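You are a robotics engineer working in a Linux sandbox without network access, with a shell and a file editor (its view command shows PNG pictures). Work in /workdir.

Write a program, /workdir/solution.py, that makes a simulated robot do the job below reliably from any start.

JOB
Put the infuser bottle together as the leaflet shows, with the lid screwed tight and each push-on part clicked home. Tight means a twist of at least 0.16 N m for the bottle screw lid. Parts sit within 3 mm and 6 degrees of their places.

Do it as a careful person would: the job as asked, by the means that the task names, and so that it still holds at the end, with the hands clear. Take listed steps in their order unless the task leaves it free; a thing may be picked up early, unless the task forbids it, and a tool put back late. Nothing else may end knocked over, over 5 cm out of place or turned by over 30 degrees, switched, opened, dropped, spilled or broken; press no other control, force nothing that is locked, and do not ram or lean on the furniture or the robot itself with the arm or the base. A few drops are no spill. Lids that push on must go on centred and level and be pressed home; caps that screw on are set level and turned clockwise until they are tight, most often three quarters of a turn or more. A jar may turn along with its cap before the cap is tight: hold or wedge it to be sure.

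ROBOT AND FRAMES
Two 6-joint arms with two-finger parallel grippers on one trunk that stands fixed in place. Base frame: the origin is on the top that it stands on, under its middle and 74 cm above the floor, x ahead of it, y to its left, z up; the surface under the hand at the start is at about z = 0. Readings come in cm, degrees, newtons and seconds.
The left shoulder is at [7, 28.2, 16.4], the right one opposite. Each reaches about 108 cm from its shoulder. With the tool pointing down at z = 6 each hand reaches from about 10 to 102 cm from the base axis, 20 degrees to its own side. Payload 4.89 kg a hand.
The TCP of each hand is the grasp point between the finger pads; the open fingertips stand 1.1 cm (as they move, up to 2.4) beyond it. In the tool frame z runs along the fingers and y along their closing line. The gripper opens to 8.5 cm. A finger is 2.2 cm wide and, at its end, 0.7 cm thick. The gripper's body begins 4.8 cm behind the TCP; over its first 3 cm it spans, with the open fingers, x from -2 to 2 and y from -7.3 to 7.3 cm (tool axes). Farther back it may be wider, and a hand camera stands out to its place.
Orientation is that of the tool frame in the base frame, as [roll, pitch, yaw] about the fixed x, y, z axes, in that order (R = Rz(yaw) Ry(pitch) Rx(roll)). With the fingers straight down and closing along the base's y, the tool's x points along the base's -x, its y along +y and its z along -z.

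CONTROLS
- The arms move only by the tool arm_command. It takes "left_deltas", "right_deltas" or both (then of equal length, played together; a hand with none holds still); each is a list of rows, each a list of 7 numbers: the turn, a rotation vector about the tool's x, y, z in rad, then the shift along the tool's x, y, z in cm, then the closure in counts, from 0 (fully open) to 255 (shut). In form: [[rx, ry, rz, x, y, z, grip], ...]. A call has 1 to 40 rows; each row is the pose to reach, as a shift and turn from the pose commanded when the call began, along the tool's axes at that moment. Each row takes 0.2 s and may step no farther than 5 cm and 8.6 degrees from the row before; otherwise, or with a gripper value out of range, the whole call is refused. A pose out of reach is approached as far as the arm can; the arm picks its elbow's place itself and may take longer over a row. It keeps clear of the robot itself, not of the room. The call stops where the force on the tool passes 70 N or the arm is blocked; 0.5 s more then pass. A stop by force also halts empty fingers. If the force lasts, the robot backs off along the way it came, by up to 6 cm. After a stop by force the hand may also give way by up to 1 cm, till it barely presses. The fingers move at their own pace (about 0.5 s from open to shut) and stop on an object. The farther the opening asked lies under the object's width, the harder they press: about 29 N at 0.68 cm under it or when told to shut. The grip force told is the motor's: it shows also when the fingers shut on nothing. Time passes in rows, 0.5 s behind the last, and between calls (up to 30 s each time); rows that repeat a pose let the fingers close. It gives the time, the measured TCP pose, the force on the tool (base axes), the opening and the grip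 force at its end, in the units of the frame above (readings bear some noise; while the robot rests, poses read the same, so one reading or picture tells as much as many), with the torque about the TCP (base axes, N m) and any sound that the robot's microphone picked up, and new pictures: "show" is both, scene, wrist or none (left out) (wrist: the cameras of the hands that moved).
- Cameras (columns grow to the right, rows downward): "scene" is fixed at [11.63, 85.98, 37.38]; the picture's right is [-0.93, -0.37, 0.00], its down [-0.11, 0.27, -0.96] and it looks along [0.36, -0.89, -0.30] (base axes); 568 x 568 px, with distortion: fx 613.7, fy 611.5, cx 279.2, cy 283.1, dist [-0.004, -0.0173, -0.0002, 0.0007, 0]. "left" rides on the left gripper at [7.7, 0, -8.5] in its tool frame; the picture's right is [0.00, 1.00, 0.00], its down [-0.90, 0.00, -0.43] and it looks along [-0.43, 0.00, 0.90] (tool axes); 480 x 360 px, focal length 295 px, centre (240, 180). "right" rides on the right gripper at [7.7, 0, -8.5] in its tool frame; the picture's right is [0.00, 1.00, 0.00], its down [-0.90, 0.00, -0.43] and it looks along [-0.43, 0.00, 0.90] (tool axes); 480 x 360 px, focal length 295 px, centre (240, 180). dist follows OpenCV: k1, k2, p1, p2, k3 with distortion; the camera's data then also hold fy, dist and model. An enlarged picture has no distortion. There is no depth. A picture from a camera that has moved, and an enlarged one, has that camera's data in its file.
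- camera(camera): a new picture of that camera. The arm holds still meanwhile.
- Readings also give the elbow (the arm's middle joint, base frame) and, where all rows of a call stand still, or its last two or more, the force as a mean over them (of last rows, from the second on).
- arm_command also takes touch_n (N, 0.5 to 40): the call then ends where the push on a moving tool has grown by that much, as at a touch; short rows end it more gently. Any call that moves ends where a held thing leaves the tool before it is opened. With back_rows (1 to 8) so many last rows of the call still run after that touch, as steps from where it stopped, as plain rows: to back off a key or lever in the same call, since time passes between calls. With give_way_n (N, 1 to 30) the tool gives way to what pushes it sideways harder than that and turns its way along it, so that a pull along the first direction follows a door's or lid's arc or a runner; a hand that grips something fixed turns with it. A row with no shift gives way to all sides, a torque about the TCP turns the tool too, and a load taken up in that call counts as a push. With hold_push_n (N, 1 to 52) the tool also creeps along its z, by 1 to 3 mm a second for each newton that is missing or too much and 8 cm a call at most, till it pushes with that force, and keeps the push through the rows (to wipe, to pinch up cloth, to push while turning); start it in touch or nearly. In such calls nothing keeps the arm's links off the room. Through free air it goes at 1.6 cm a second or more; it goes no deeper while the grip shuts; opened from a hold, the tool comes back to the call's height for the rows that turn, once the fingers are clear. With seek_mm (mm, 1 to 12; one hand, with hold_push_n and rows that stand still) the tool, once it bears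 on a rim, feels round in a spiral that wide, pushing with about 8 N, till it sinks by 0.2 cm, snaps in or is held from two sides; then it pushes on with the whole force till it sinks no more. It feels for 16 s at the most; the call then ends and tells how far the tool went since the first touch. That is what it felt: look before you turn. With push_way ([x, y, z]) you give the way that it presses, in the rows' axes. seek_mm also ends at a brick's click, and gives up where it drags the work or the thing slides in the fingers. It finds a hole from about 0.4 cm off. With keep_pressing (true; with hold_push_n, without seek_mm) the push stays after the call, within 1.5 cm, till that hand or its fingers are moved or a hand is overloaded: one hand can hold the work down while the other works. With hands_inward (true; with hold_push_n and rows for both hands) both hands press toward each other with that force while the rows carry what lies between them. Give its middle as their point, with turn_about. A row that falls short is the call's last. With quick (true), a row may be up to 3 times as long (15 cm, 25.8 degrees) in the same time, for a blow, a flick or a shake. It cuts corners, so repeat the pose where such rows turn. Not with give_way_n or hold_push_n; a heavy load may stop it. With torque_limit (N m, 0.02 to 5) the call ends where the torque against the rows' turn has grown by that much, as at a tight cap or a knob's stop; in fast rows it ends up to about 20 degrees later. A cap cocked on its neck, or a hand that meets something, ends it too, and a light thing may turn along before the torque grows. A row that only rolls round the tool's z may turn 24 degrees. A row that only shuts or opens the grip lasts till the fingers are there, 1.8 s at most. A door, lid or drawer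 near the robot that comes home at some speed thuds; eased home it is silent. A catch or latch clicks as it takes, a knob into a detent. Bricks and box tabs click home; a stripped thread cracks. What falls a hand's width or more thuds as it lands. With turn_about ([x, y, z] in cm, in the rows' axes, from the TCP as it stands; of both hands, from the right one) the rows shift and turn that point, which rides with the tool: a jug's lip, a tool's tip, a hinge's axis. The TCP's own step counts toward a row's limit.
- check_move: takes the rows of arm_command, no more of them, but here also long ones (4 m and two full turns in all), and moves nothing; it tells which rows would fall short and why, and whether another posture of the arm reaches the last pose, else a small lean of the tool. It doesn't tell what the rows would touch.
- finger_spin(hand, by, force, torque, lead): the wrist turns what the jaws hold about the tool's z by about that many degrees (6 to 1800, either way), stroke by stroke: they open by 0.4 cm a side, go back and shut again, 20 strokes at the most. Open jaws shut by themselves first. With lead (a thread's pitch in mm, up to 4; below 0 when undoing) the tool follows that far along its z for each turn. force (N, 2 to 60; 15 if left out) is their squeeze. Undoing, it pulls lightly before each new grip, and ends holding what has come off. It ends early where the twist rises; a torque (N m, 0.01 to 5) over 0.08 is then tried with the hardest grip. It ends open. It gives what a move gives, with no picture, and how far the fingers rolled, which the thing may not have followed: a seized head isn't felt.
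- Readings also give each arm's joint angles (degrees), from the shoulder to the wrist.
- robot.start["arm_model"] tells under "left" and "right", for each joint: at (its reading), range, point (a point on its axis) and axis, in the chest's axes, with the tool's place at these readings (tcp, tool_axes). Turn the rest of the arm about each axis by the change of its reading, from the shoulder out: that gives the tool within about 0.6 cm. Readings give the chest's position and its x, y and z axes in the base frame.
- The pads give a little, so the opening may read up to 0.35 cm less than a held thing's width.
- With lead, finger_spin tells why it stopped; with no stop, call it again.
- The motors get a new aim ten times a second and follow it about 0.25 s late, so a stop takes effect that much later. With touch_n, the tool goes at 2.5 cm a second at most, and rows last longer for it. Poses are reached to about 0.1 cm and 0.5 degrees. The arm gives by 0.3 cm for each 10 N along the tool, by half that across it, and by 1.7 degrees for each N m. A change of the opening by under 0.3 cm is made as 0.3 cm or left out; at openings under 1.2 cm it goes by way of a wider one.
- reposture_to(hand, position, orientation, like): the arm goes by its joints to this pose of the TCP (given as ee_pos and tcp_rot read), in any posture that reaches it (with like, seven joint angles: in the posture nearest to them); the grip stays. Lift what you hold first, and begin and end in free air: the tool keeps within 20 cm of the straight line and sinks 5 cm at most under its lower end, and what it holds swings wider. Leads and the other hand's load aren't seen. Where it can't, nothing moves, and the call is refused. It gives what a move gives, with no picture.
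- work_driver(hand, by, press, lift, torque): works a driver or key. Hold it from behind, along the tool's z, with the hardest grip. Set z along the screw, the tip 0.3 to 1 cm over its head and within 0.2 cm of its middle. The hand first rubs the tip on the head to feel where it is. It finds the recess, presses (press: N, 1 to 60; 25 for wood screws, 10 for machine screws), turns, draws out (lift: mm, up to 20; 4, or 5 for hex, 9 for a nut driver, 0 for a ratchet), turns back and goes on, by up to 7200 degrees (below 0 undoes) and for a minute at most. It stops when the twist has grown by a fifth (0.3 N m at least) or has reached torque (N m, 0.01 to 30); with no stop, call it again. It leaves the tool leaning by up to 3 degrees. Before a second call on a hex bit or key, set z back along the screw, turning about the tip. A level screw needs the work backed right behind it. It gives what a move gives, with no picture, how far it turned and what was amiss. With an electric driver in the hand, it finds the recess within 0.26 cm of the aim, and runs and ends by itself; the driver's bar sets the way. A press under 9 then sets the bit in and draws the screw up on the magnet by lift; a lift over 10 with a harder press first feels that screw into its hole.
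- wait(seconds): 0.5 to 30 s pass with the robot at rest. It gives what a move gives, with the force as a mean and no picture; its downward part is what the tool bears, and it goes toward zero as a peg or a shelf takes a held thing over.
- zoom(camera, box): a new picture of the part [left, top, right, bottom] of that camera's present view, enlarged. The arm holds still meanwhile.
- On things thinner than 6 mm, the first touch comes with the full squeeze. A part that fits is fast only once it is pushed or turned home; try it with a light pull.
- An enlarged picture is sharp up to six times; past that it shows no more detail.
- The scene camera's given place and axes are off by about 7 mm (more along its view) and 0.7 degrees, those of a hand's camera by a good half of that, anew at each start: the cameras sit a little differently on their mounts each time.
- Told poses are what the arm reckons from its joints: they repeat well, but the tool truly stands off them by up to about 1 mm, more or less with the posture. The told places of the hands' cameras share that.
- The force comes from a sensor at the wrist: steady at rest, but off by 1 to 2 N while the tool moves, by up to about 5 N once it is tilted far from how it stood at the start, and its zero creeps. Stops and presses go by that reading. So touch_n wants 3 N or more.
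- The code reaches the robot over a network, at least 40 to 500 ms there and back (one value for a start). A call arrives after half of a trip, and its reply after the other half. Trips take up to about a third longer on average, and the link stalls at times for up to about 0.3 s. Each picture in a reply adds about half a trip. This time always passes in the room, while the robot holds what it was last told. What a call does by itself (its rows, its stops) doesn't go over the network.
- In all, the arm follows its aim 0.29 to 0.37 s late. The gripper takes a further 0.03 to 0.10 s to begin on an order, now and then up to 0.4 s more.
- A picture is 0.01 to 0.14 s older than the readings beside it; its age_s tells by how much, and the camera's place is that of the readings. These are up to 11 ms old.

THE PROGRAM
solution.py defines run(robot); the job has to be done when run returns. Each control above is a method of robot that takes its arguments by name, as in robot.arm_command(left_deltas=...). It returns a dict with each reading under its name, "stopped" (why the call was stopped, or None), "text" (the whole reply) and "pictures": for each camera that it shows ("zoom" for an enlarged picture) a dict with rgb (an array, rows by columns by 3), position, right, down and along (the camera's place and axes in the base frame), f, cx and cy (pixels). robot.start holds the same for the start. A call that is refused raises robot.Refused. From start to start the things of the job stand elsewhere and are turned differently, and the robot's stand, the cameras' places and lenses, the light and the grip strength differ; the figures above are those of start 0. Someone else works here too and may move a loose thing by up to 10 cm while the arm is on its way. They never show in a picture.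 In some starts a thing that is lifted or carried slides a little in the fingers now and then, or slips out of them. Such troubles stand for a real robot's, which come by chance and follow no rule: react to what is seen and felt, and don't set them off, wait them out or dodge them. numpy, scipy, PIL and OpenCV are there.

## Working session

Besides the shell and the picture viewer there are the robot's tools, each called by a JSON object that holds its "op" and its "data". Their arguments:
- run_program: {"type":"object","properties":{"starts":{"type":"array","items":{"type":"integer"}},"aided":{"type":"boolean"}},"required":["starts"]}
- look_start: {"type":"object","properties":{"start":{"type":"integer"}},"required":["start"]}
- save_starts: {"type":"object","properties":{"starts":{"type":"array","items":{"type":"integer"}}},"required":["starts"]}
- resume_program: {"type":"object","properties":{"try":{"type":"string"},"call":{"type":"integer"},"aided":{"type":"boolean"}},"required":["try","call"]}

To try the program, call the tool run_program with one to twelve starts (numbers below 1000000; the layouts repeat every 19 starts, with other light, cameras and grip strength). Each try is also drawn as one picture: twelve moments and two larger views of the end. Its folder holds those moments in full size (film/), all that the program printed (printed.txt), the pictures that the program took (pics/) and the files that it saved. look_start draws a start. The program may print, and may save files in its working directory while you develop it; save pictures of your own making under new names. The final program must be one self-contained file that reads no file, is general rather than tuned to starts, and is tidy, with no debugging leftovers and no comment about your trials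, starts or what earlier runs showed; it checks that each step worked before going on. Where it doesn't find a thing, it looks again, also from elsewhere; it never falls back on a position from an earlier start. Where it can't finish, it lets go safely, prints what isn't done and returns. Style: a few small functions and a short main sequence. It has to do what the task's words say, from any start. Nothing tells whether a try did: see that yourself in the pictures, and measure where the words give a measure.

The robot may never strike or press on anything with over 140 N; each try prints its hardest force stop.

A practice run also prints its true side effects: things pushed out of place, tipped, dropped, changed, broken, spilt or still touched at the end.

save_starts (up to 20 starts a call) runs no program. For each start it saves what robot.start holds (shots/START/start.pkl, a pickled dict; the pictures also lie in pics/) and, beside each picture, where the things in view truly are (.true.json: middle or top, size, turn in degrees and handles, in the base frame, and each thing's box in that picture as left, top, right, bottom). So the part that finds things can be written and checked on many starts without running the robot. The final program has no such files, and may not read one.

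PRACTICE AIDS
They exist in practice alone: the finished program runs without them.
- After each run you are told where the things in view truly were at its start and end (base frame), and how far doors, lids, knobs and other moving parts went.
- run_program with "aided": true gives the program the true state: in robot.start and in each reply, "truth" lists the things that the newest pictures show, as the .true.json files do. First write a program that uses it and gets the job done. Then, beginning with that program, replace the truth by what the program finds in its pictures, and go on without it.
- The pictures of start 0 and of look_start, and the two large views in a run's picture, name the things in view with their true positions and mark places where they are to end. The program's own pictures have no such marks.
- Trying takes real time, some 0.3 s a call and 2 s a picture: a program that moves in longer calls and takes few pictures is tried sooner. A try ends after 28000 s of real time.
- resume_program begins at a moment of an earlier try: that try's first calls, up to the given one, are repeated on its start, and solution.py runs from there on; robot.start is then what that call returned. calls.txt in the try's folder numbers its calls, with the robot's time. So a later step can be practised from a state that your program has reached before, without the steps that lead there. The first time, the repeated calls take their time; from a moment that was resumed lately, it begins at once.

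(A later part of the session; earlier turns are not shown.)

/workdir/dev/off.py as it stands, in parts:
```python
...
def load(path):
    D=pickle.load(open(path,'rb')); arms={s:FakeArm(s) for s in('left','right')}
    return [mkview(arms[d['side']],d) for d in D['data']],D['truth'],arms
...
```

```bash
cd /workdir && cat > tmp/t6.py <<'EOF'
import pickle,glob,numpy as np
for d in sorted(glob.glob('runs/03[45]_*')+glob.glob('runs/046_*')):
    try: R=pickle.load(open(d+'/views.pkl','rb'))
    except Exception as e: continue
    out=[];last=None
    for v in sorted(R,key=lambda v:v['n']):
        t=v['truth']
        if 'ice stick' not in t or t['ice stick']['centre'][2]<11.5 or t['ice stick']['centre'][2]>12.6: continue
        s=np.array(t['ice stick']['centre'][:2]); b=np.array(t['basket']['centre'][:2])
        key=(tuple(s),tuple(b))
        if key!=last:
            out.append('%s:%d,%d'%(v['part'][:5],*np.round((s-b)*10))); last=key
    print(d[5:],' '.join(out))
EOF
python tmp/t6.py; grep -v "check:\|'grip': 8.5\|cand\|fit " runs/056_start127/log.txt | awk '/approach lid/{f=1} f' | cut -c1-170 | head -90
```

```text
034_start1 ice s:0,0 strai:0,1 seal :0,0 seal :1,0 strai:1,0
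034_start10 ice s:0,0 strai:1,0
034_start18 
034_start2 
034_start22 ice s:1,0 strai:1,1 seal :2,1 seal :2,1 strai:2,0 spout:2,1
034_start26 stopp:3,-3 seal :4,-3 strai:3,-3 spout:0,-1 cap:-1,-1
034_start28 ice s:0,0 strai:0,0 seal :0,0 seal :0,-1 strai:0,0 cap:1,0
034_start32 ice s:1,1 strai:2,1 seal :2,1 seal :2,0 strai:1,1 strai:1,0 spout:2,1 cap:2,0
034_start34 ice s:0,0 seal :0,1 strai:0,0 cap:0,0
034_start35 ice s:-1,-1 strai:-2,0 seal :-1,-1 strai:-1,0 spout:-1,-1 cap:-1,0
034_start36 ice s:-1,0 strai:0,0 seal :0,0 seal :0,-1 strai:0,-1 strai:0,0 cap:0,-1
034_start6 ice s:0,1 stopp:1,1 strai:0,1
035_start39 ice s:0,0 strai:0,1 seal :0,0 cap:0,0 lid:1,4 strai:0,4 spout:0,4 cap:1,4
035_start40 ice s:1,0 strai:1,1 strai:-4,0 spout:-4,0 strai:-5,-1 cap:-4,-1
035_start41 ice s:-1,-4 strai:-1,-4 strai:3,-4 seal :2,-3 cap:3,-3
035_start42 ice s:0,-1 strai:1,-1 spout:0,-1 spout:1,-1 cap:0,-1
035_start43 ice s:1,0 strai:1,0 seal :1,1 seal :0,1 seal :1,1
035_start44 ice s:1,-1 strai:1,-1 seal :1,-1 spout:1,0 spout:1,-1 strai:1,-1 spout:1,-1 spout:1,-1
035_start45 ice s:0,-1 strai:0,0 cap:0,0 cap:0,0 baske:0,0 cap:-1,-1 strai:0,0 lid:4,-1 strai:5,0 spout:4,0 cap:4,-1
035_start48 ice s:-1,0 strai:-1,1 seal :0,0 seal :0,1 strai:0,1 spout:-2,1 spout:-2,1
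035_start49 
035_start51 ice s:1,0 strai:0,1 seal :0,0 spout:0,1 lid:-1,1 spout:-2,-1 lid:-3,3 lid:-2,-1
035_start54 ice s:0,0 strai:0,0 seal :1,0 seal :0,0
035_start56 ice s:0,0 strai:0,1 seal :0,1 seal :1,1 strai:1,1 spout:1,0 cap:1,1
046_start100 ice s:0,1 strai:1,1 seal :0,1 seal :0,1 strai:0,1 lid:0,1 strai:1,1 spout:0,1
046_start101 ice s:0,0 strai:0,1 seal :0,0 seal :0,1 strai:0,2 strai:0,1 lid:0,1 strai:0,2 spout:0,1 cap:0,1 lid:-1,1
046_start102 ice s:0,0 strai:-1,1 seal :0,1 seal :0,0 strai:0,1 strai:0,0 spout:-1,1 cap:-1,0 lid:0,1
046_start103 ice s:0,0 strai:0,1 seal :0,1 seal :0,0 spout:0,1 cap:0,0
046_start104 ice s:-1,-1 strai:0,-1 seal :0,0 seal :0,1 strai:0,0 lid:-1,0 strai:0,0 spout:0,0
046_start105 ice s:-1,0 strai:0,0 seal :-1,0 seal :-1,1 lid:0,1 cap:0,2
046_start106 ice s:1,1 strai:0,1 seal :0,1 seal :1,1 seal :1,2 strai:1,2 lid:0,-3 strai:-1,-3 strai:-1,-4 spout:-3,-3 cap:-2,-3 lid:-3,-4
046_start107 
046_start96 ice s:0,0 spout:0,0
046_start97 ice s:-1,-1 strai:0,0 seal :0,0 seal :-1,0 strai:0,1 lid:0,0 strai:0,0 cap:-1,0 lid:0,1
046_start98 ice s:2,-3 ice s:0,0 seal :1,0 spout:-1,0 strai:0,0 spout:0,1 cap:0,0
046_start99 ice s:-1,0 strai:-1,1 seal :0,0 seal :0,1 strai:0,0 strai:-1,0 cap:0,1 lid:-1,1
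[555 923s]  > approach lid
[557 923s]   = plan_grasp lid [ 43.8  -22.85   3.27] tilt 0.3 -> ('right', (15, 0, np.float64(2.345)), 'w 5.55')
[563 933s]  > pick lid right
[566 940s]     r {'touch_n': 4} p [ 43.75 -22.89   5.21] tip 3.48 w 6.76 F [-0.6, 1.2, 0.9] Mz -0.01 j6 -6.6  
[568 943s]     r {'grip': 4.57, 'gf': 38.2} p [ 43.76 -22.9    5.24] tip 3.23 w 5.61 F [-0.4, 1.0, 1.7] Mz 0.01 j6 -6.5  
[571 949s]  > hold_bottle left
[574 960s]     l {'touch_n': 4} p [28.53 -6.04 10.46] tip 9.34 w 8.53 F [3.1, -0.1, -3.0] Mz -0.31 j6 14.5  
[575 961s]     l {'grip': 6.5, 'gf': 0.0} p [28.52 -6.05 10.46] tip 8.66 w 6.51 F [3.2, 0.0, -3.2] Mz -0.31 j6 14.5  
[576 963s]     l {'grip': 5.8, 'gf': 0.0} p [28.52 -6.05 10.46] tip 8.50 w 5.83 F [3.2, 0.0, -2.9] Mz -0.3 j6 14.5  
[577 965s]     l {'grip': 5.3, 'gf': 0.1} p [28.52 -6.05 10.46] tip 8.40 w 5.33 F [2.9, 0.1, -3.1] Mz -0.28 j6 14.5  
[578 967s]     l {'grip': 4.0, 'gf': 40.2} p [28.53 -6.04 10.46] tip 8.36 w 5.15 F [3.5, 0.2, -2.7] Mz -0.34 j6 14.4  
[578 967s]  > carry_over lid right
[588 980s]   = check_load lid [28.8  -5.9  23.28] tilt 0.4 -> 
[591 986s]  > lower lid right
[593 994s]     r {'touch_n': 4} p [28.79 -5.86 20.54] tip 18.53 w 5.61 F [-0.5, 1.0, 0.8] Mz 0.02 j6 -155.5 stopped in row 27 (right hand): the force on the tool change 
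[594 1005s]     r {'hold_push_n': 6, 'seek_mm': 3} p [28.93 -6.17 19.97] tip 17.96 w 5.61 F [-0.6, 1.7, 0.8] Mz 0.04 j6 -156.6 stopped in row 8 (right hand): it sank and 
[594 1005s]  > screw_tight lid right
[595 1007s]     r {'hold_push_n': 6} p [28.93 -6.16 19.96] tip 17.95 w 5.61 F [-1.1, 0.9, 5.2] Mz 0.02 j6 -156.5  
[596 1011s]     r {'hold_push_n': 6, 'torque_limit': 0.15} p [28.83 -6.1  19.82] tip 17.81 w 5.61 F [-2.8, 1.1, 7.5] Mz 0.06 j6 -36.3  
[597 1016s]     r {'hold_push_n': 6, 'torque_limit': 0.15} p [28.9  -6.17 19.7 ] tip 17.69 w 5.61 F [-2.2, 0.4, 6.3] Mz 0.07 j6 83.7  
[598 1019s]     r {'hold_push_n': 6, 'torque_limit': 0.15} p [28.84 -6.13 19.57] tip 17.56 w 5.61 F [0.5, 2.2, 2.5] Mz 0.06 j6 168.2  
[599 1021s]     r {'grip': 6.6, 'gf': 0.1} p [28.91 -6.16 19.47] tip 17.69 w 6.57 F [-0.6, 1.3, 0.7] Mz 0.01 j6 168.3  
[602 1033s]     r {'grip': 4.57, 'gf': 36.7} p [28.9  -6.19 19.52] tip 17.51 w 5.61 F [-1.4, 3.0, 2.3] Mz 0.02 j6 -165.2  
[603 1035s]     r {'hold_push_n': 6} p [28.95 -6.18 19.51] tip 17.50 w 5.61 F [-3.3, 3.1, 5.7] Mz 0.02 j6 -165.3  
[604 1039s]     r {'hold_push_n': 6, 'torque_limit': 0.15} p [28.82 -6.16 19.39] tip 17.38 w 5.61 F [0.8, 1.1, 4.0] Mz -0.02 j6 -45.5  
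[605 1043s]     r {'hold_push_n': 6, 'torque_limit': 0.15} p [28.88 -6.13 19.24] tip 17.23 w 5.61 F [-1.8, 1.5, 5.7] Mz 0.06 j6 74.8  
[606 1047s]     r {'hold_push_n': 6, 'torque_limit': 0.15} p [28.89 -6.1  19.15] tip 17.14 w 5.61 F [-4.1, 2.2, 7.1] Mz 0.03 j6 167.9  
[607 1049s]     r {'grip': 6.6, 'gf': 0.2} p [28.88 -6.1  19.17] tip 17.39 w 6.57 F [-0.2, 0.9, 1.0] Mz 0.0 j6 168.0  
[610 1061s]     r {'grip': 4.57, 'gf': 36.0} p [28.91 -6.17 19.2 ] tip 17.18 w 5.55 F [-0.8, 1.8, 1.4] Mz 0.02 j6 -165.1  
[611 1063s]     r {'hold_push_n': 6} p [28.91 -6.15 19.18] tip 17.16 w 5.55 F [-1.2, 1.6, 5.6] Mz 0.01 j6 -165.0  
[612 1066s]     r {'hold_push_n': 6, 'torque_limit': 0.15} p [28.84 -6.16 19.14] tip 17.12 w 5.55 F [0.0, 1.7, 1.3] Mz -0.18 j6 -118.0 stopped in row 8 (right hand): the 
[613 1067s]     r {'hold_push_n': 6} p [28.86 -6.13 19.12] tip 17.10 w 5.55 F [-0.6, 0.5, 6.1] Mz 0.24 j6 -114.9  
[614 1069s]     r {'hold_push_n': 6} p [28.86 -6.11 19.1 ] tip 17.08 w 5.55 F [-0.8, 0.8, 6.3] Mz 0.3 j6 -110.9  
[615 1071s]    r {'grip': 6.37, 'gf': 0.1} p [28.85 -6.12 19.12] tip 17.31 w 6.45 F [-0.3, 1.1, 0.6] Mz 0.02 j6 -111.1  
[618 1076s]    l {'grip': 5.0, 'gf': 4.3} p [28.64 -6.14 10.46] tip 8.36 w 5.15 F [2.5, -0.4, -1.4] Mz -0.31 j6 14.6  
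[619 1078s]    l {'grip': 5.6, 'gf': 0.0} p [28.64 -6.14 10.46] tip 8.45 w 5.61 F [2.8, -0.7, -2.4] Mz -0.34 j6 14.6  
[621 1082s] = mount lid [28.86 -5.99 16.98] tilt 1.0 -> True
[621 1082s]  > approach spout
[626 1090s]   = plan_grasp spout [ 15.82 -31.4    1.46] tilt 0.6 -> ('right', (30, -25, 2.3), 'w 1.44')
[632 1102s]  > pick spout right
[636 1109s]     r {'touch_n': 4} p [ 16.52 -31.07   4.32] tip 1.91 w 2.57 F [1.1, 1.0, 1.7] Mz 0.04 j6 -20.6  
[638 1112s]     r {'grip': 0.93, 'gf': 16.1} p [ 16.53 -31.06   4.24] tip 1.79 w 1.33 F [0.5, 1.7, 1.6] Mz 0.09 j6 -20.9  
[642 1117s]  ! pick the right arm was held up: it fell short
[642 1117s] ! mount the right arm was held up: it fell short
[642 1117s] > recover spout
[642 1117s]  > put_down spout right
[645 1123s]   = check_load spout [ 35.7  -32.54   3.83] tilt 0.1 -> 
[649 1131s]     r {'touch_n': 4} p [ 36.53 -32.04   5.13] tip 2.68 w 1.33 F [0.5, 1.6, 1.9] Mz 0.08 j6 -25.7 stopped in row 12 (right hand): the force on the tool change 
[650 1133s]     r {'grip': 1.23, 'gf': 1.8} p [ 36.53 -32.04   5.13] tip 2.68 w 1.33 F [0.6, 1.6, 1.2] Mz 0.08 j6 -25.7  
[651 1135s]     r {'grip': 1.63, 'gf': 0.0} p [ 36.53 -32.04   5.13] tip 2.68 w 1.64 F [0.7, 1.7, 1.5] Mz 0.07 j6 -25.7  
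[652 1137s]     r {'grip': 2.53, 'gf': 0.1} p [ 36.53 -32.04   5.13] tip 2.72 w 2.51 F [0.5, 1.5, 1.3] Mz 0.07 j6 -25.7  
[685 1177s]  > search spout
[691 1200s]   = identify spout [ 35.77 -32.49   2.37] tilt 0.2 -> True
[698 1224s]   = identify spout [ 35.78 -32.54   2.27] tilt 0.1 -> True
[698 1224s]  > approach spout
[700 1224s]   = plan_grasp spout [ 35.78 -32.54   2.27] tilt 0.1 -> ('right', (15, 0, 2.3), 'w 1.41')
[706 1232s]  > pick spout right
[710 1239s]     r {'touch_n': 4} p [ 35.71 -32.55   4.75] tip 2.34 w 2.57 F [-0.6, 1.1, 0.3] Mz 0.03 j6 -23.3  
[714 1245s]     r {'grip': 0.4, 'gf': 39.1} p [ 35.82 -32.59   4.74] tip 2.29 w 1.4 F [-0.8, 1.0, 0.6] Mz 0.03 j6 -23.1  
[717 1250s]  > carry_over spout right
[727 1259s]   = check_load spout [28.84 -6.   23.06] tilt 0.2 -> 
[730 1265s]  > lower spout right
[732 1270s]     r {'touch_n': 4} p [28.91 -6.   22.88] tip 20.43 w 1.4 F [-0.7, 0.6, 1.7] Mz 0.0 j6 -20.7 stopped in row 12 (right hand): the force on the tool change 
[733 1273s]    r {'hold_push_n': 14} p [29.01 -6.   22.83] tip 20.38 w 1.4 F [-1.5, 1.0, 13.2] Mz 0.0 j6 -20.7  
[734 1275s]    r {'hold_push_n': 22} p [29.01 -5.98 22.73] tip 20.28 w 1.4 F [-1.8, 0.6, 22.7] Mz 0.01 j6 -20.7  snap
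[735 1278s]    r {'grip': 2.2, 'gf': 0.1} p [29.   -5.99 22.77] tip 20.34 w 2.2 F [-0.8, 1.2, -0.2] Mz 0.0 j6 -20.7  
[738 1283s] = mount spout [28.95 -5.97 20.21] tilt 0.5 -> True
[738 1283s]  > approach cap
[740 1283s]   = plan_grasp cap [ 37.5  -21.73   2.08] tilt 2.4 -> ('right', (15, 0, np.float64(1.14)), 'w 2.30')
[746 1291s]  > pick cap right
[748 1295s]     r {'touch_n': 4} p [ 37.45 -21.77   4.66] tip 2.33 w 3.53 F [-0.6, 1.6, 0.6] Mz 0.04 j6 -3.4  
[752 1301s]     r {'grip': 1.3, 'gf': 35.1} p [ 37.45 -21.78   4.63] tip 2.20 w 2.23 F [-0.6, 1.8, 0.6] Mz 0.02 j6 -3.4  
[753 1302s]  > carry_over cap right
[763 1311s]   = check_load cap [28.91 -5.94 24.9 ] tilt 0.3 -> 
[766 1317s]  > lower cap right
[770 1326s]     r {'touch_n': 4} p [28.91 -5.95 23.73] tip 21.30 w 2.23 F [-0.7, 1.5, 1.4] Mz 0.02 j6 -6.1 stopped in row 20 (right hand): the force on the tool change 
[771 1329s]    r {'hold_push_n': 14} p [28.88 -5.9  23.58] tip 21.15 w 2.23 F [-0.1, 0.7, 12.5] Mz 0.03 j6 -6.1  snap
[772 1331s]    r {'grip': 3.1, 'gf': 0.1} p [28.88 -5.91 23.6 ] tip 21.23 w 3.16 F [-0.4, 1.1, 0.3] Mz 0.01 j6 -6.1  
[775 1336s] = mount cap [28.89 -5.94 20.99] tilt 0.3 -> True
[775 1336s] > align_handle
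[781 1344s]  handle -91.5 true None
[783 1350s] END cpu 87
```

```bash
cd /workdir && cat > tmp/t7.py <<'EOF'
import pickle,glob,numpy as np,sys
for d in sys.argv[1:]:
    R=pickle.load(open('runs/'+d+'/views.pkl','rb')); last=None
    print(d)
    for v in sorted(R,key=lambda v:v['n']):
        t=v['truth']
        if 'ice stick' not in t or t['ice stick']['centre'][2]<11.5 or t['ice stick']['centre'][2]>12.6: continue
        key=str([(t[n]['centre'][:2],t[n].get('yaw')) for n in ('ice stick','basket','body')]+[t['stopper']['centre'] if 'stopper' in t else 0])
        if key!=last: print('  ',v['n'],v['who'],v['part'],key); last=key
EOF
python tmp/t7.py 035_start39 035_start40 035_start45 046_start106; ls runs/046_start106/pics | tail -4
```

```text
035_start39
   114 is_seated ice stick [([23.5, -1.1], -134.0), ([23.5, -1.1], -102.0), ([23.5, -1.1], -128.0), [37.7, -30.6, 1.9]]
   120 sightings cap [([23.5, -1.1], -134.0), ([23.5, -1.1], -102.0), ([23.5, -1.1], -128.0), [37.8, -30.6, 1.9]]
   136 locate_bottle ice stick [([23.5, -1.1], -134.0), ([23.5, -1.1], -102.0), ([23.5, -1.1], -128.0), [23.4, 4.8, 22.6]]
   137 locate_bottle ice stick [([23.5, -1.1], -134.0), ([23.5, -1.1], -102.0), ([23.5, -1.1], -128.0), [17.5, 0.8, 22.6]]
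   138 locate_bottle ice stick [([23.5, -1.1], -134.0), ([23.5, -1.1], -102.0), ([23.5, -1.1], -128.0), [23.4, -1.1, 20.6]]
   139 check_load stopper [([23.5, -1.1], -134.0), ([23.5, -1.1], -102.0), ([23.5, -1.1], -128.0), [23.4, -1.1, 20.7]]
   140 approach strainer [([23.5, -1.0], -134.0), ([23.5, -1.1], -102.0), ([23.5, -1.1], -128.0), [23.5, -1.0, 16.4]]
   160 approach seal ring [([23.6, -1.0], -134.0), ([23.6, -1.0], -102.0), ([23.5, -1.1], -128.0), [23.6, -1.0, 16.4]]
   170 sightings cap [([23.6, -1.1], -134.0), ([23.6, -1.1], -101.0), ([23.6, -1.1], -128.0), [23.6, -1.1, 16.4]]
   186 check_load lid [([23.7, -0.8], -134.0), ([23.6, -1.2], -101.0), ([23.6, -1.2], -128.0), [23.7, -0.8, 16.4]]
   194 locate_bottle strainer [([23.7, -0.9], -134.0), ([23.7, -1.3], -101.0), ([23.6, -1.3], -128.0), [23.7, -1.0, 16.4]]
   198 sightings spout [([23.8, -0.8], -134.0), ([23.8, -1.2], -101.0), ([23.8, -1.2], -128.0), [23.8, -0.8, 16.4]]
   211 approach cap [([23.9, -0.8], -134.0), ([23.8, -1.2], -101.0), ([23.8, -1.2], -128.0), [23.9, -0.8, 16.4]]
035_start40
   86 is_seated ice stick [([23.6, 3.8], 29.0), ([23.5, 3.8], 60.0), ([23.6, 3.9], 34.0), [30.4, -19.8, 1.9]]
   92 sightings stopper [([23.6, 3.8], 29.0), ([23.5, 3.8], 60.0), ([23.6, 3.9], 34.0), [32.0, -4.8, 1.9]]
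   108 locate_bottle ice stick [([23.6, 3.8], 29.0), ([23.5, 3.8], 60.0), ([23.6, 3.9], 34.0), [28.0, 7.9, 22.6]]
   109 locate_bottle ice stick [([23.6, 3.8], 29.0), ([23.5, 3.8], 60.0), ([23.6, 3.9], 34.0), [20.9, 9.3, 22.7]]
   110 locate_bottle ice stick [([23.6, 3.8], 29.0), ([23.5, 3.8], 60.0), ([23.6, 3.9], 34.0), [23.7, 3.7, 20.7]]
   112 approach strainer [([23.7, 3.9], 29.0), ([23.6, 3.8], 60.0), ([23.6, 3.9], 34.0), [23.7, 3.9, 16.4]]
   129 approach strainer [([23.2, 3.8], 31.0), ([23.6, 3.8], 60.0), ([23.6, 3.9], 33.0), [23.2, 3.8, 16.4]]
   144 sightings spout [([23.1, 3.8], 31.0), ([23.5, 3.8], 60.0), ([23.6, 3.9], 33.0), [23.1, 3.8, 16.4]]
   158 locate_bottle strainer [([23.1, 3.9], 31.0), ([23.6, 4.0], 60.0), ([23.6, 4.0], 33.0), [23.1, 3.9, 16.4]]
   189 approach cap [([23.2, 3.9], 31.0), ([23.6, 4.0], 60.0), ([23.6, 4.0], 33.0), [23.2, 3.9, 16.4]]
035_start45
   112 is_seated ice stick [([23.7, -1.1], 120.0), ([23.7, -1.0], -106.0), ([23.7, -1.0], -171.0), [31.2, -38.6, 1.9]]
   118 locate_bottle ice stick [([23.7, -1.1], 120.0), ([23.7, -1.0], -106.0), ([23.7, -1.0], -171.0), [27.9, 3.2, 22.7]]
   119 locate_bottle ice stick [([23.7, -1.1], 120.0), ([23.7, -1.0], -106.0), ([23.7, -1.0], -171.0), [20.9, 4.6, 22.7]]
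   120 locate_bottle ice stick [([23.7, -1.1], 120.0), ([23.7, -1.0], -106.0), ([23.7, -1.0], -171.0), [23.7, -1.1, 20.7]]
   122 approach strainer [([23.7, -1.0], 120.0), ([23.7, -1.0], -106.0), ([23.7, -1.0], -171.0), [23.7, -1.0, 16.4]]
   138 sightings cap [([23.7, -0.8], 120.0), ([23.7, -0.8], -106.0), ([23.6, -0.8], -171.0), [23.7, -0.8, 16.4]]
   152 sightings cap [([23.7, -0.6], 120.0), ([23.7, -0.6], -106.0), ([23.7, -0.6], -171.0), [23.7, -0.6, 16.4]]
   166 locate_bottle basket [([23.7, -0.5], 120.0), ([23.7, -0.5], -106.0), ([23.7, -0.5], -171.0), [23.7, -0.5, 16.4]]
   180 sightings cap [([23.7, -0.6], 120.0), ([23.8, -0.5], -106.0), ([23.7, -0.6], -171.0), [23.7, -0.6, 16.4]]
   194 locate_bottle strainer [([23.8, -0.6], 120.0), ([23.8, -0.6], -106.0), ([23.7, -0.6], -171.0), [23.8, -0.7, 16.4]]
   198 check_load lid [([24.2, -0.7], -119.0), ([23.8, -0.6], 14.0), ([23.7, -0.6], -171.0), [24.2, -0.7, 16.4]]
   223 locate_bottle strainer [([24.1, -0.7], -119.0), ([23.6, -0.7], 14.0), ([23.6, -0.6], -171.0), [24.0, -0.8, 16.4]]
   224 locate_bottle strainer [([24.1, -0.7], -119.0), ([23.6, -0.7], 14.0), ([23.6, -0.6], -171.0), [24.1, -0.8, 16.4]]
   227 approach spout [([24.1, -0.7], -120.0), ([23.7, -0.7], 14.0), ([23.6, -0.6], -172.0), [24.1, -0.7, 16.4]]
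   233 approach cap [([24.1, -0.7], -119.0), ([23.7, -0.6], 14.0), ([23.7, -0.6], -171.0), [24.1, -0.7, 16.4]]
046_start106
   94 is_seated ice stick [([33.7, 4.1], 47.0), ([33.6, 4.0], -4.0), ([33.6, 4.1], 51.0), [49.4, -20.9, 1.9]]
   100 sightings cap [([33.7, 4.1], 47.0), ([33.6, 4.0], -4.0), ([33.6, 4.1], 51.0), [36.2, 0.4, 1.9]]
   116 check_load stopper [([33.7, 4.1], 47.0), ([33.6, 4.0], -4.0), ([33.6, 4.1], 51.0), [44.6, -16.7, 3.4]]
   117 sightings stopper [([33.7, 4.1], 47.0), ([33.6, 4.0], -4.0), ([33.6, 4.1], 51.0), [44.4, -16.8, 1.8]]
   121 check_load stopper [([33.7, 4.1], 47.0), ([33.6, 4.0], -4.0), ([33.6, 4.1], 51.0), [44.6, -16.8, 3.9]]
   122 sightings stopper [([33.7, 4.1], 47.0), ([33.6, 4.0], -4.0), ([33.6, 4.1], 51.0), [44.4, -16.8, 1.9]]
   126 locate_bottle ice stick [([33.7, 4.1], 47.0), ([33.6, 4.0], -4.0), ([33.6, 4.1], 51.0), [36.6, 9.2, 22.7]]
   127 locate_bottle ice stick [([33.7, 4.1], 47.0), ([33.6, 4.0], -4.0), ([33.6, 4.1], 51.0), [29.6, 8.9, 22.7]]
   128 locate_bottle ice stick [([33.7, 4.1], 47.0), ([33.6, 4.0], -4.0), ([33.6, 4.1], 51.0), [33.6, 4.2, 20.7]]
   130 approach strainer [([33.7, 4.1], 47.0), ([33.7, 4.0], -4.0), ([33.7, 4.1], 51.0), [33.7, 4.1, 16.4]]
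   150 approach seal ring [([33.8, 4.2], 47.0), ([33.8, 4.1], -4.0), ([33.7, 4.1], 51.0), [33.8, 4.2, 16.4]]
   170 is_seated seal ring [([33.7, 4.4], 47.0), ([33.6, 4.3], -5.0), ([33.7, 4.2], 51.0), [33.7, 4.4, 16.4]]
   172 is_seated seal ring [([33.7, 4.4], 47.0), ([33.6, 4.2], -5.0), ([33.7, 4.2], 51.0), [33.7, 4.4, 16.4]]
   176 locate_bottle strainer [([33.6, 4.4], 47.0), ([33.5, 4.2], -5.0), ([33.6, 4.1], 51.0), [33.5, 4.4, 16.4]]
   180 check_load lid [([33.5, 3.8], 28.0), ([33.5, 4.1], -24.0), ([33.5, 4.1], 51.0), [33.5, 3.8, 16.4]]
   195 locate_bottle strainer [([33.2, 3.7], 29.0), ([33.3, 4.0], -24.0), ([33.3, 4.0], 52.0), [33.2, 3.6, 16.4]]
   196 locate_bottle strainer [([33.2, 3.6], 29.0), ([33.3, 4.0], -24.0), ([33.3, 4.0], 52.0), [33.2, 3.6, 16.4]]
   199 approach spout [([33.1, 3.7], 5.0), ([33.4, 4.0], -48.0), ([33.3, 4.0], 51.0), [33.1, 3.7, 16.4]]
   205 approach cap [([33.2, 3.7], 4.0), ([33.4, 4.0], -49.0), ([33.4, 4.0], 51.0), [33.2, 3.7, 16.4]]
   211 locate_bottle lid [([33.2, 3.7], 4.0), ([33.5, 4.1], -49.0), ([33.4, 4.0], 51.0), [33.2, 3.7, 16.4]]
993_zoom.json
993_zoom.png
994_zoom.json
994_zoom.png
```

```bash
cd /workdir && echo 39; grep -v "check:\|'grip': 8.5\|cand\|fit approach\|identify" runs/035_start39/log.txt | awk '/> approach lid/{f=1} /> screw_tight/{f=0} f' | cut -c1-170 | head -42; echo 40; grep -v "check:\|'grip': 8.5\|cand\|fit approach\|identify" runs/035_start40/log.txt | awk '/> approach strainer/{f=1} /> approach seal/{f=0} f' | cut -c1-170 | head -30
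```

```text
39
[912 1541s]  > approach lid
[914 1541s]   = plan_grasp lid [ 36.53 -21.9    3.29] tilt 0.4 err [-0.07 -0.   -0.01] true tilt 0 -> ('right', (0, 0, np.float64(2.345)), 'w 5.55')
[920 1548s]  > pick lid right
[924 1556s]     r {'touch_n': 4} p [ 36.63 -21.83   5.28] tip 3.54 w 6.71 F [-1.5, 0.5, -1.1] Mz 0.04 j6 12.0  
[928 1561s]     r {'grip': 4.57, 'gf': 32.7} p [ 36.52 -21.94   5.23] tip 3.22 w 5.58 F [-2.3, 0.5, 1.3] Mz 0.02 j6 11.9  
[933 1569s]  > hold_bottle left
[936 1579s]     l {'touch_n': 4} p [23.6  -1.2  10.38] tip 9.25 w 8.5 F [-2.2, 2.1, -1.6] Mz 0.42 j6 12.0  
[937 1580s]     l {'grip': 6.5, 'gf': 0.1} p [23.49 -1.2  10.4 ] tip 8.60 w 6.51 F [-2.2, 2.0, -1.4] Mz 0.41 j6 12.1  
[938 1582s]     l {'grip': 5.8, 'gf': 0.1} p [23.49 -1.2  10.39] tip 8.43 w 5.85 F [-2.0, 1.9, -1.5] Mz 0.38 j6 12.1  
[939 1584s]     l {'grip': 5.3, 'gf': 0.1} p [23.49 -1.2  10.39] tip 8.32 w 5.3 F [-2.5, 2.3, -1.5] Mz 0.39 j6 12.1  
[940 1585s]     l {'grip': 4.0, 'gf': 35.5} p [23.49 -1.19 10.38] tip 8.28 w 5.15 F [-2.4, 2.2, -1.5] Mz 0.39 j6 12.1  
[940 1585s]  > carry_over lid right
[942 1593s]     r {} p [19.35 -3.04 27.48] tip 25.77 w 6.83 F [-1.0, 0.7, -1.0] Mz 0.03 j6 -137.1  thud
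[942 1593s]   DROP lid at [19.35 -3.04 27.48] row 30 of 34
[942 1593s]  ! carry_over the lid slipped out of the fingers
[942 1593s] ! mount the lid slipped out of the fingers
[942 1593s] > recover lid
[943 1595s]    l {'grip': 5.0, 'gf': 3.1} p [23.49 -1.19 10.38] tip 8.28 w 5.15 F [-2.4, 2.2, -1.0] Mz 0.39 j6 12.0  
[944 1597s]    l {'grip': 5.6, 'gf': 0.1} p [23.51 -1.19 10.38] tip 8.37 w 5.62 F [-1.9, 1.8, -1.2] Mz 0.36 j6 12.0  
[978 1643s]  = seen lid [22.74 -8.57  3.64] tilt 173.6 err [-0.06  0.03 -0.06] true tilt 171 az -145 true yaw -10.0 true [22.8, -8.6, 3.7]
[978 1643s]  = seen spout [9.58 8.09 1.03] tilt 103.2 err [-0.12 -0.01  0.03] true tilt 103 az 147 true yaw -130.0 true [9.7, 8.1, 1.0]
[978 1643s]  > search lid
[990 1679s]  > approach lid
[998 1687s]   = plan_grasp lid [22.83 -8.57  3.49] tilt 173.4 err [ 0.03  0.03 -0.21] true tilt 171 az -145 true yaw -10.0 -> ('right', (300, -62, np.float64(2.345)), 'w 
[1004 1701s]  > pick lid right
[1008 1710s]     r {'touch_n': 4} p [22.74 -8.5   3.65] tip 2.03 w 7.14 F [0.9, -3.4, -2.1] Mz -0.12 j6 42.4  
[1012 1716s]     r {'grip': 0.0, 'gf': 35.7} p [22.73 -8.52  3.66] tip 1.63 w 5.5 F [0.8, -3.1, -2.1] Mz -0.11 j6 43.0  
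[1013 1718s]  > put_down lid right
[1016 1724s]    fit check_load lid [186] score 0.16 moved [ 0.01  0.01 -0.05] [ 34.49 -19.46   5.27] tilt 89.6 err [ 0.09 -0.56  0.17] true tilt 89 az -89 true yaw 10.0
[1016 1724s]    fit check_load lid [186] score 0.28 moved [ 0.03 -0.04 -0.72] [ 34.51 -19.51   4.6 ] tilt 93.0 err [ 0.11 -0.61 -0.5 ] true tilt 89 az -89 true yaw 10.0
[1016 1724s]   = check_load lid [ 34.51 -19.51   4.6 ] tilt 93.0 err [ 0.11 -0.61 -0.5 ] true tilt 89 az -89 true yaw 10.0 -> 
[1020 1732s]     r {'touch_n': 4} p [ 34.48 -19.44   3.95] tip 1.92 w 5.5 F [-0.7, 1.7, 1.2] Mz 0.1 j6 118.7 stopped in row 13 (right hand): the force on the tool change 
[1021 1734s]     r {'grip': 5.4, 'gf': 2.4} p [ 34.48 -19.44   3.93] tip 1.90 w 5.5 F [-0.8, 2.1, 0.1] Mz 0.09 j6 118.7  
[1022 1736s]     r {'grip': 5.8, 'gf': 0.0} p [ 34.48 -19.44   3.93] tip 1.98 w 5.89 F [-0.8, 1.9, 0.3] Mz 0.08 j6 118.7  
[1023 1737s]     r {'grip': 7.3, 'gf': 0.0} p [ 34.48 -19.44   3.92] tip 2.37 w 7.37 F [-0.8, 2.0, 0.4] Mz 0.1 j6 118.7  
[1026 1742s] = mount lid [ 34.52 -19.49   3.32] tilt 89.8 err [ 0.12 -0.59 -1.78] true tilt 89 az -89 true yaw 10.0 -> False
[1026 1742s]  > approach lid
[1034 1755s]   = plan_grasp lid [ 34.56 -19.01   3.61] tilt 90.1 err [-0.04 -0.01 -0.09] true tilt 90 az -80 true yaw 10.0 -> ('right', (180, -45, np.float64(2.345)), 'w 
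[1041 1772s]  > pick lid right
[1045 1780s]     r {'touch_n': 4} p [ 34.75 -19.7    4.56] tip 2.80 w 6.63 F [0.7, -2.4, -2.4] Mz 0.03 j6 56.9  
[1049 1786s]     r {'grip': 4.53, 'gf': 33.0} p [ 34.75 -19.71   4.53] tip 2.52 w 5.58 F [0.5, -2.4, -2.5] Mz 0.01 j6 56.3  
[1052 1790s]  > put_down lid right
40
[616 930s]  > approach strainer
[618 930s]   = plan_grasp strainer [27.53 -8.    2.51] tilt 0.2 err [ 0.03  0.   -0.09] true tilt 0 -> ('right', (60, 0, 0.66), 'w 0.99')
[624 936s]  > pick strainer right
[627 940s]     r {'touch_n': 4} p [27.49 -8.01  5.21] tip 2.78 w 2.21 F [0.5, -0.1, 0.6] Mz -0.01 j6 -21.4  
[631 945s]     r {'grip': 0.0, 'gf': 31.3} p [27.61 -7.96  5.07] tip 2.62 w 1.0 F [0.5, 0.0, 0.7] Mz -0.01 j6 -22.2  
[634 949s]  > carry_over strainer right
[636 952s]     r {} p [26.32  6.15 24.51] tip 22.08 w 2.16 F [0.8, 0.1, 0.4] Mz -0.02 j6 -19.9  thud
[636 952s]   DROP strainer at [26.32  6.15 24.51] row 6 of 10
[636 952s]  ! carry_over the strainer slipped out of the fingers
[636 952s] ! mount the strainer slipped out of the fingers
[636 952s] > recover strainer
[668 982s]  = seen strainer [27.75 -4.44  1.82] tilt 3.0 err [ 0.05 -0.04 -0.08] true tilt 6 true [27.7, -4.4, 1.9]
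[668 982s]  > search strainer
[680 1030s]  > approach strainer
[688 1048s]   = plan_grasp strainer [27.76 -4.43  1.94] tilt 5.7 err [ 0.06 -0.03  0.04] true tilt 6 -> ('right', (75, 0, 0.66), 'w 0.99')
[694 1059s]  > pick strainer right
[698 1065s]     r {'touch_n': 4} p [27.73 -4.13  4.57] tip 2.14 w 2.21 F [0.3, 0.2, 0.4] Mz 0.0 j6 -30.0  
[702 1070s]     r {'grip': 0.0, 'gf': 31.9} p [27.76 -4.05  4.55] tip 2.10 w 1.0 F [-0.1, 0.6, 0.1] Mz -0.01 j6 -30.0  
[705 1074s]  > carry_over strainer right
[714 1080s]   fit locate_bottle basket [130, 131, 132] score 0.57 moved [ 0.12 -0.1   0.05] [23.56  3.82 12.7 ] tilt 0.0 err [-0.04  0.02 -0.  ] true tilt 0
[714 1080s]   fit locate_bottle basket [130, 131, 132] score 0.57 moved [ 0.12 -0.1   0.05] [23.56  3.81 12.7 ] tilt 0.0 err [-0.04  0.01 -0.  ] true tilt 0
[714 1080s]   fit locate_bottle basket [130, 131, 132] score 0.57 moved [-0.   -0.    0.02] [23.56  3.82 12.71] tilt 0.0 err [-0.04  0.02  0.01] true tilt 0
[715 1080s]    fit check_load strainer [133] score 0.42 moved [-0.01  0.01  0.04] [23.46  3.95 20.57] tilt 0.6 err [ 0.06  0.05 -0.03] true tilt 1
[715 1080s]    fit check_load strainer [133] score 0.44 moved [-0.01  0.03  0.04] [23.45  3.96 20.57] tilt 2.1 err [ 0.05  0.06 -0.03] true tilt 1
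[715 1080s]   = check_load strainer [23.46  3.93 20.53] tilt 0.2 err [ 0.06  0.03 -0.07] true tilt 1 -> 
[716 1082s]  > lower strainer right
[718 1087s]     r {'touch_n': 4} p [23.55  3.84 20.68] tip 18.23 w 1.0 F [0.2, 0.8, 1.4] Mz -0.01 j6 -36.5 stopped in row 12 (right hand): the force on the tool change 
[719 1089s]    r {'hold_push_n': 14} p [23.63  3.89 20.63] tip 18.18 w 1.0 F [0.0, 0.4, 12.8] Mz -0.01 j6 -36.5  
[720 1092s]    r {'hold_push_n': 22} p [23.61  3.94 20.5 ] tip 18.05 w 1.0 F [-0.2, 0.3, 21.6] Mz 0.0 j6 -36.5  snap
[721 1094s]    r {'grip': 1.8, 'gf': 0.1} p [23.6   3.92 20.53] tip 18.09 w 1.84 F [0.3, 0.6, 0.3] Mz 0.0 j6 -36.5  
```

```bash
cd /workdir && echo 45; grep -v "check:\|'grip': 8.5\|cand\|fit approach\|identify" runs/035_start45/log.txt | awk '/> approach lid/{f=1} /> approach spout/{f=0} f' | cut -c1-170 | head -32; echo 106; grep -v "check:\|'grip': 8.5\|cand\|fit approach\|identify" runs/046_start106/log.txt | awk '/> approach lid/{f=1} /> approach spout/{f=0} f' | cut -c1-170 | head -32
```

```text
45
[910 1688s]  > approach lid
[912 1688s]   = plan_grasp lid [ 34.66 -11.14   3.21] tilt 0.6 err [-0.04  0.06 -0.09] true tilt 0 -> ('right', (45, 0, np.float64(2.345)), 'w 5.55')
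[918 1696s]  > pick lid right
[920 1701s]     r {'touch_n': 4} p [ 34.63 -11.19   5.22] tip 3.48 w 6.73 F [-0.9, -0.4, 0.0] Mz -0.04 j6 -16.4  
[924 1708s]     r {'grip': 4.57, 'gf': 39.3} p [ 34.78 -11.17   5.21] tip 3.18 w 5.51 F [-1.5, 0.1, 0.2] Mz -0.04 j6 -16.6  
[929 1717s]  > hold_bottle left
[932 1728s]     l {'touch_n': 4} p [23.66 -0.68 10.38] tip 9.25 w 8.51 F [-1.8, 1.5, -2.1] Mz 0.39 j6 11.5  
[933 1730s]     l {'grip': 6.5, 'gf': 0.0} p [23.66 -0.67 10.38] tip 8.59 w 6.53 F [-2.0, 1.5, -1.8] Mz 0.42 j6 11.5  
[934 1731s]     l {'grip': 5.8, 'gf': 0.0} p [23.66 -0.67 10.38] tip 8.42 w 5.84 F [-1.8, 1.5, -2.2] Mz 0.4 j6 11.5  
[935 1733s]     l {'grip': 5.3, 'gf': 0.0} p [23.66 -0.67 10.38] tip 8.31 w 5.31 F [-1.8, 1.4, -2.1] Mz 0.39 j6 11.5  
[936 1735s]     l {'grip': 4.0, 'gf': 43.4} p [23.66 -0.66 10.38] tip 8.28 w 5.15 F [-2.0, 1.7, -1.1] Mz 0.39 j6 11.4  
[936 1735s]  > carry_over lid right
[938 1742s]     r {} p [30.37 -9.31 28.3 ] tip 26.56 w 6.73 F [-0.9, -0.3, 0.3] Mz -0.02 j6 -107.8  thud
[938 1742s]   DROP lid at [30.37 -9.31 28.3 ] row 22 of 34
[938 1742s]  ! carry_over the lid slipped out of the fingers
[938 1742s] ! mount the lid slipped out of the fingers
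[938 1742s] > recover lid
[939 1744s]    l {'grip': 5.0, 'gf': 4.4} p [23.66 -0.67 10.39] tip 8.29 w 5.15 F [-2.0, 1.2, -1.1] Mz 0.36 j6 12.2  
[940 1746s]    l {'grip': 5.6, 'gf': 0.1} p [23.66 -0.67 10.39] tip 8.38 w 5.61 F [-2.2, 1.0, -2.1] Mz 0.39 j6 12.2  
[974 1797s]  = seen lid [40.12 -5.2   3.34] tilt 0.6 err [-0.08  0.1   0.04] true tilt 180 true [40.2, -5.3, 3.3]
[974 1797s]  > search lid
[986 1844s]  > approach lid
[988 1844s]   = plan_grasp lid [40.13 -5.28  3.28] tilt 0.5 err [-0.07  0.02 -0.02] true tilt 180 -> ('right', (30, 0, np.float64(2.345)), 'w 5.55')
[994 1856s]  > pick lid right
[996 1862s]     r {'touch_n': 4} p [40.15 -5.3   5.22] tip 3.48 w 6.73 F [-0.5, 0.1, -0.2] Mz -0.04 j6 1.6  
[998 1865s]     r {'grip': 4.57, 'gf': 37.9} p [40.16 -5.3   5.25] tip 3.24 w 5.61 F [-0.5, 0.0, 1.1] Mz -0.05 j6 1.2  
[1003 1874s]  > hold_bottle left
[1006 1885s]     l {'touch_n': 4} p [23.69 -0.69 10.4 ] tip 9.27 w 8.51 F [-2.3, 1.6, -2.0] Mz 0.47 j6 11.8  
[1007 1887s]     l {'grip': 6.5, 'gf': 0.0} p [23.69 -0.68 10.4 ] tip 8.61 w 6.53 F [-1.8, 1.6, -2.2] Mz 0.41 j6 11.8  
[1008 1889s]     l {'grip': 5.8, 'gf': 0.0} p [23.69 -0.68 10.39] tip 8.43 w 5.81 F [-1.9, 1.7, -2.2] Mz 0.44 j6 11.8  
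[1009 1890s]     l {'grip': 5.3, 'gf': 0.0} p [23.69 -0.68 10.39] tip 8.32 w 5.31 F [-1.8, 1.5, -1.8] Mz 0.41 j6 11.8  
[1010 1892s]     l {'grip': 4.0, 'gf': 44.0} p [23.7  -0.68 10.39] tip 8.29 w 5.15 F [-1.8, 1.9, -1.4] Mz 0.44 j6 11.8  
106
[1012 1491s]  > approach lid
[1016 1496s]   = plan_grasp lid [50.01  6.26  3.31] tilt 0.4 err [0.01 0.06 0.01] true tilt 0 -> ('left', (345, 0, np.float64(2.345)), 'w 5.55')
[1022 1502s]  > pick lid left
[1026 1508s]     l {'touch_n': 4} p [50.04  6.2   5.2 ] tip 3.46 w 6.72 F [-1.4, 0.7, -0.3] Mz 0.01 j6 10.3  
[1030 1513s]     l {'grip': 4.57, 'gf': 33.3} p [50.04  6.22  5.21] tip 3.19 w 5.53 F [-2.3, 0.8, 0.4] Mz 0.01 j6 10.8  
[1033 1519s]  > hold_bottle right
[1036 1529s]     r {'touch_n': 4} p [33.6   4.13 10.39] tip 9.27 w 8.52 F [-0.6, -3.4, 2.1] Mz -0.33 j6 11.8  
[1037 1530s]     r {'grip': 6.5, 'gf': 0.1} p [33.61  4.13 10.39] tip 8.60 w 6.53 F [-0.8, -3.5, 2.1] Mz -0.36 j6 11.8  
[1038 1532s]     r {'grip': 5.8, 'gf': 0.0} p [33.61  4.13 10.38] tip 8.42 w 5.85 F [-0.6, -3.6, 1.9] Mz -0.36 j6 11.8  
[1039 1533s]     r {'grip': 5.3, 'gf': 0.4} p [33.61  4.13 10.38] tip 8.31 w 5.32 F [-0.2, -3.2, 2.1] Mz -0.33 j6 11.8  
[1040 1535s]     r {'grip': 4.0, 'gf': 36.4} p [33.62  4.13 10.4 ] tip 8.31 w 5.17 F [0.3, -2.8, 3.2] Mz -0.26 j6 11.8  
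[1040 1535s]  > carry_over lid left
[1049 1545s]   fit locate_bottle strainer [176, 177, 178] score 0.29 moved [-0.22 -0.07  0.03] [33.46  4.16 17.89] tilt 0.0 err [-0.04 -0.04 -0.01] true tilt 0
[1049 1545s]   fit locate_bottle strainer [176, 177, 178] score 0.30 moved [-0.22 -0.08  0.03] [33.46  4.16 17.89] tilt 0.0 err [-0.04 -0.04 -0.01] true tilt 0
[1049 1545s]   fit locate_bottle strainer [176, 177, 178] score 0.30 moved [ 0.   -0.    0.02] [33.46  4.15 17.9 ] tilt 0.0 err [-0.04 -0.05  0.  ] true tilt 0
[1050 1545s]    fit check_load lid [179] score 0.47 moved [-0.01 -0.    0.03] [33.69  4.31 23.31] tilt 0.6 err [0.09 0.01 0.01] true tilt 0
[1050 1545s]    fit check_load lid [179] score 0.47 moved [-0.01 -0.    0.03] [33.69  4.31 23.31] tilt 0.6 err [0.09 0.01 0.01] true tilt 0
[1050 1545s]    fit check_load lid [179] score 0.47 moved [-0.01 -0.    0.03] [33.69  4.31 23.31] tilt 0.6 err [0.09 0.01 0.01] true tilt 0
[1050 1545s]   = check_load lid [33.7   4.31 23.28] tilt 0.4 err [ 0.1   0.01 -0.02] true tilt 0 -> 
[1053 1550s]  > lower lid left
[1056 1557s]     l {'touch_n': 4} p [33.49  4.1  21.67] tip 19.65 w 5.53 F [-2.0, 0.7, 0.2] Mz 0.01 j6 157.7 stopped in row 20 (left hand): the force on the tool changed 
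[1057 1560s]     l {'hold_push_n': 6, 'seek_mm': 3} p [33.51  4.12 20.36] tip 18.34 w 5.53 F [-1.5, 0.8, 0.9] Mz 0.02 j6 157.8 stopped in row 8 (left hand): it sank and b
[1063 1568s]     l {'touch_n': 4} p [33.54  4.16 20.45] tip 18.43 w 5.53 F [-1.5, -0.2, 0.6] Mz 0.01 j6 157.7 stopped in row 9 (left hand): the force on the tool changed 
[1064 1585s]     l {'hold_push_n': 6, 'seek_mm': 3} p [33.64  4.31 20.29] tip 18.27 w 5.53 F [-3.1, -3.5, 5.6] Mz 0.02 j6 156.5  
[1071 1594s]     l {'touch_n': 4} p [33.49  4.25 20.54] tip 18.52 w 5.53 F [-1.6, -0.2, -0.2] Mz 0.01 j6 158.0 stopped in row 8 (left hand): the force on the tool changed
[1072 1611s]     l {'hold_push_n': 6, 'seek_mm': 3} p [33.42  4.06 20.26] tip 18.24 w 5.53 F [2.7, 1.4, 5.0] Mz 0.0 j6 157.5  
[1072 1611s]  WILL UNDO
[1072 1611s]  > screw_tight lid left
[1073 1613s]     l {'hold_push_n': 6} p [33.42  4.1  20.26] tip 18.24 w 5.53 F [2.4, 1.4, 4.5] Mz -0.04 j6 157.8  
[1074 1614s]     l {'hold_push_n': 6, 'torque_limit': 0.15} p [33.44  4.07 20.26] tip 18.24 w 5.53 F [-0.6, 0.4, 1.0] Mz -0.01 j6 140.3 stopped in row 4 (left hand): the 
[1075 1616s]     l {'hold_push_n': 6} p [33.47  4.06 20.22] tip 18.20 w 5.53 F [-2.4, 1.6, 7.9] Mz 0.1 j6 136.1  
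[1076 1617s]     l {'hold_push_n': 6} p [33.47  4.05 20.21] tip 18.19 w 5.53 F [-1.6, 0.4, 5.2] Mz 0.07 j6 132.4  
```

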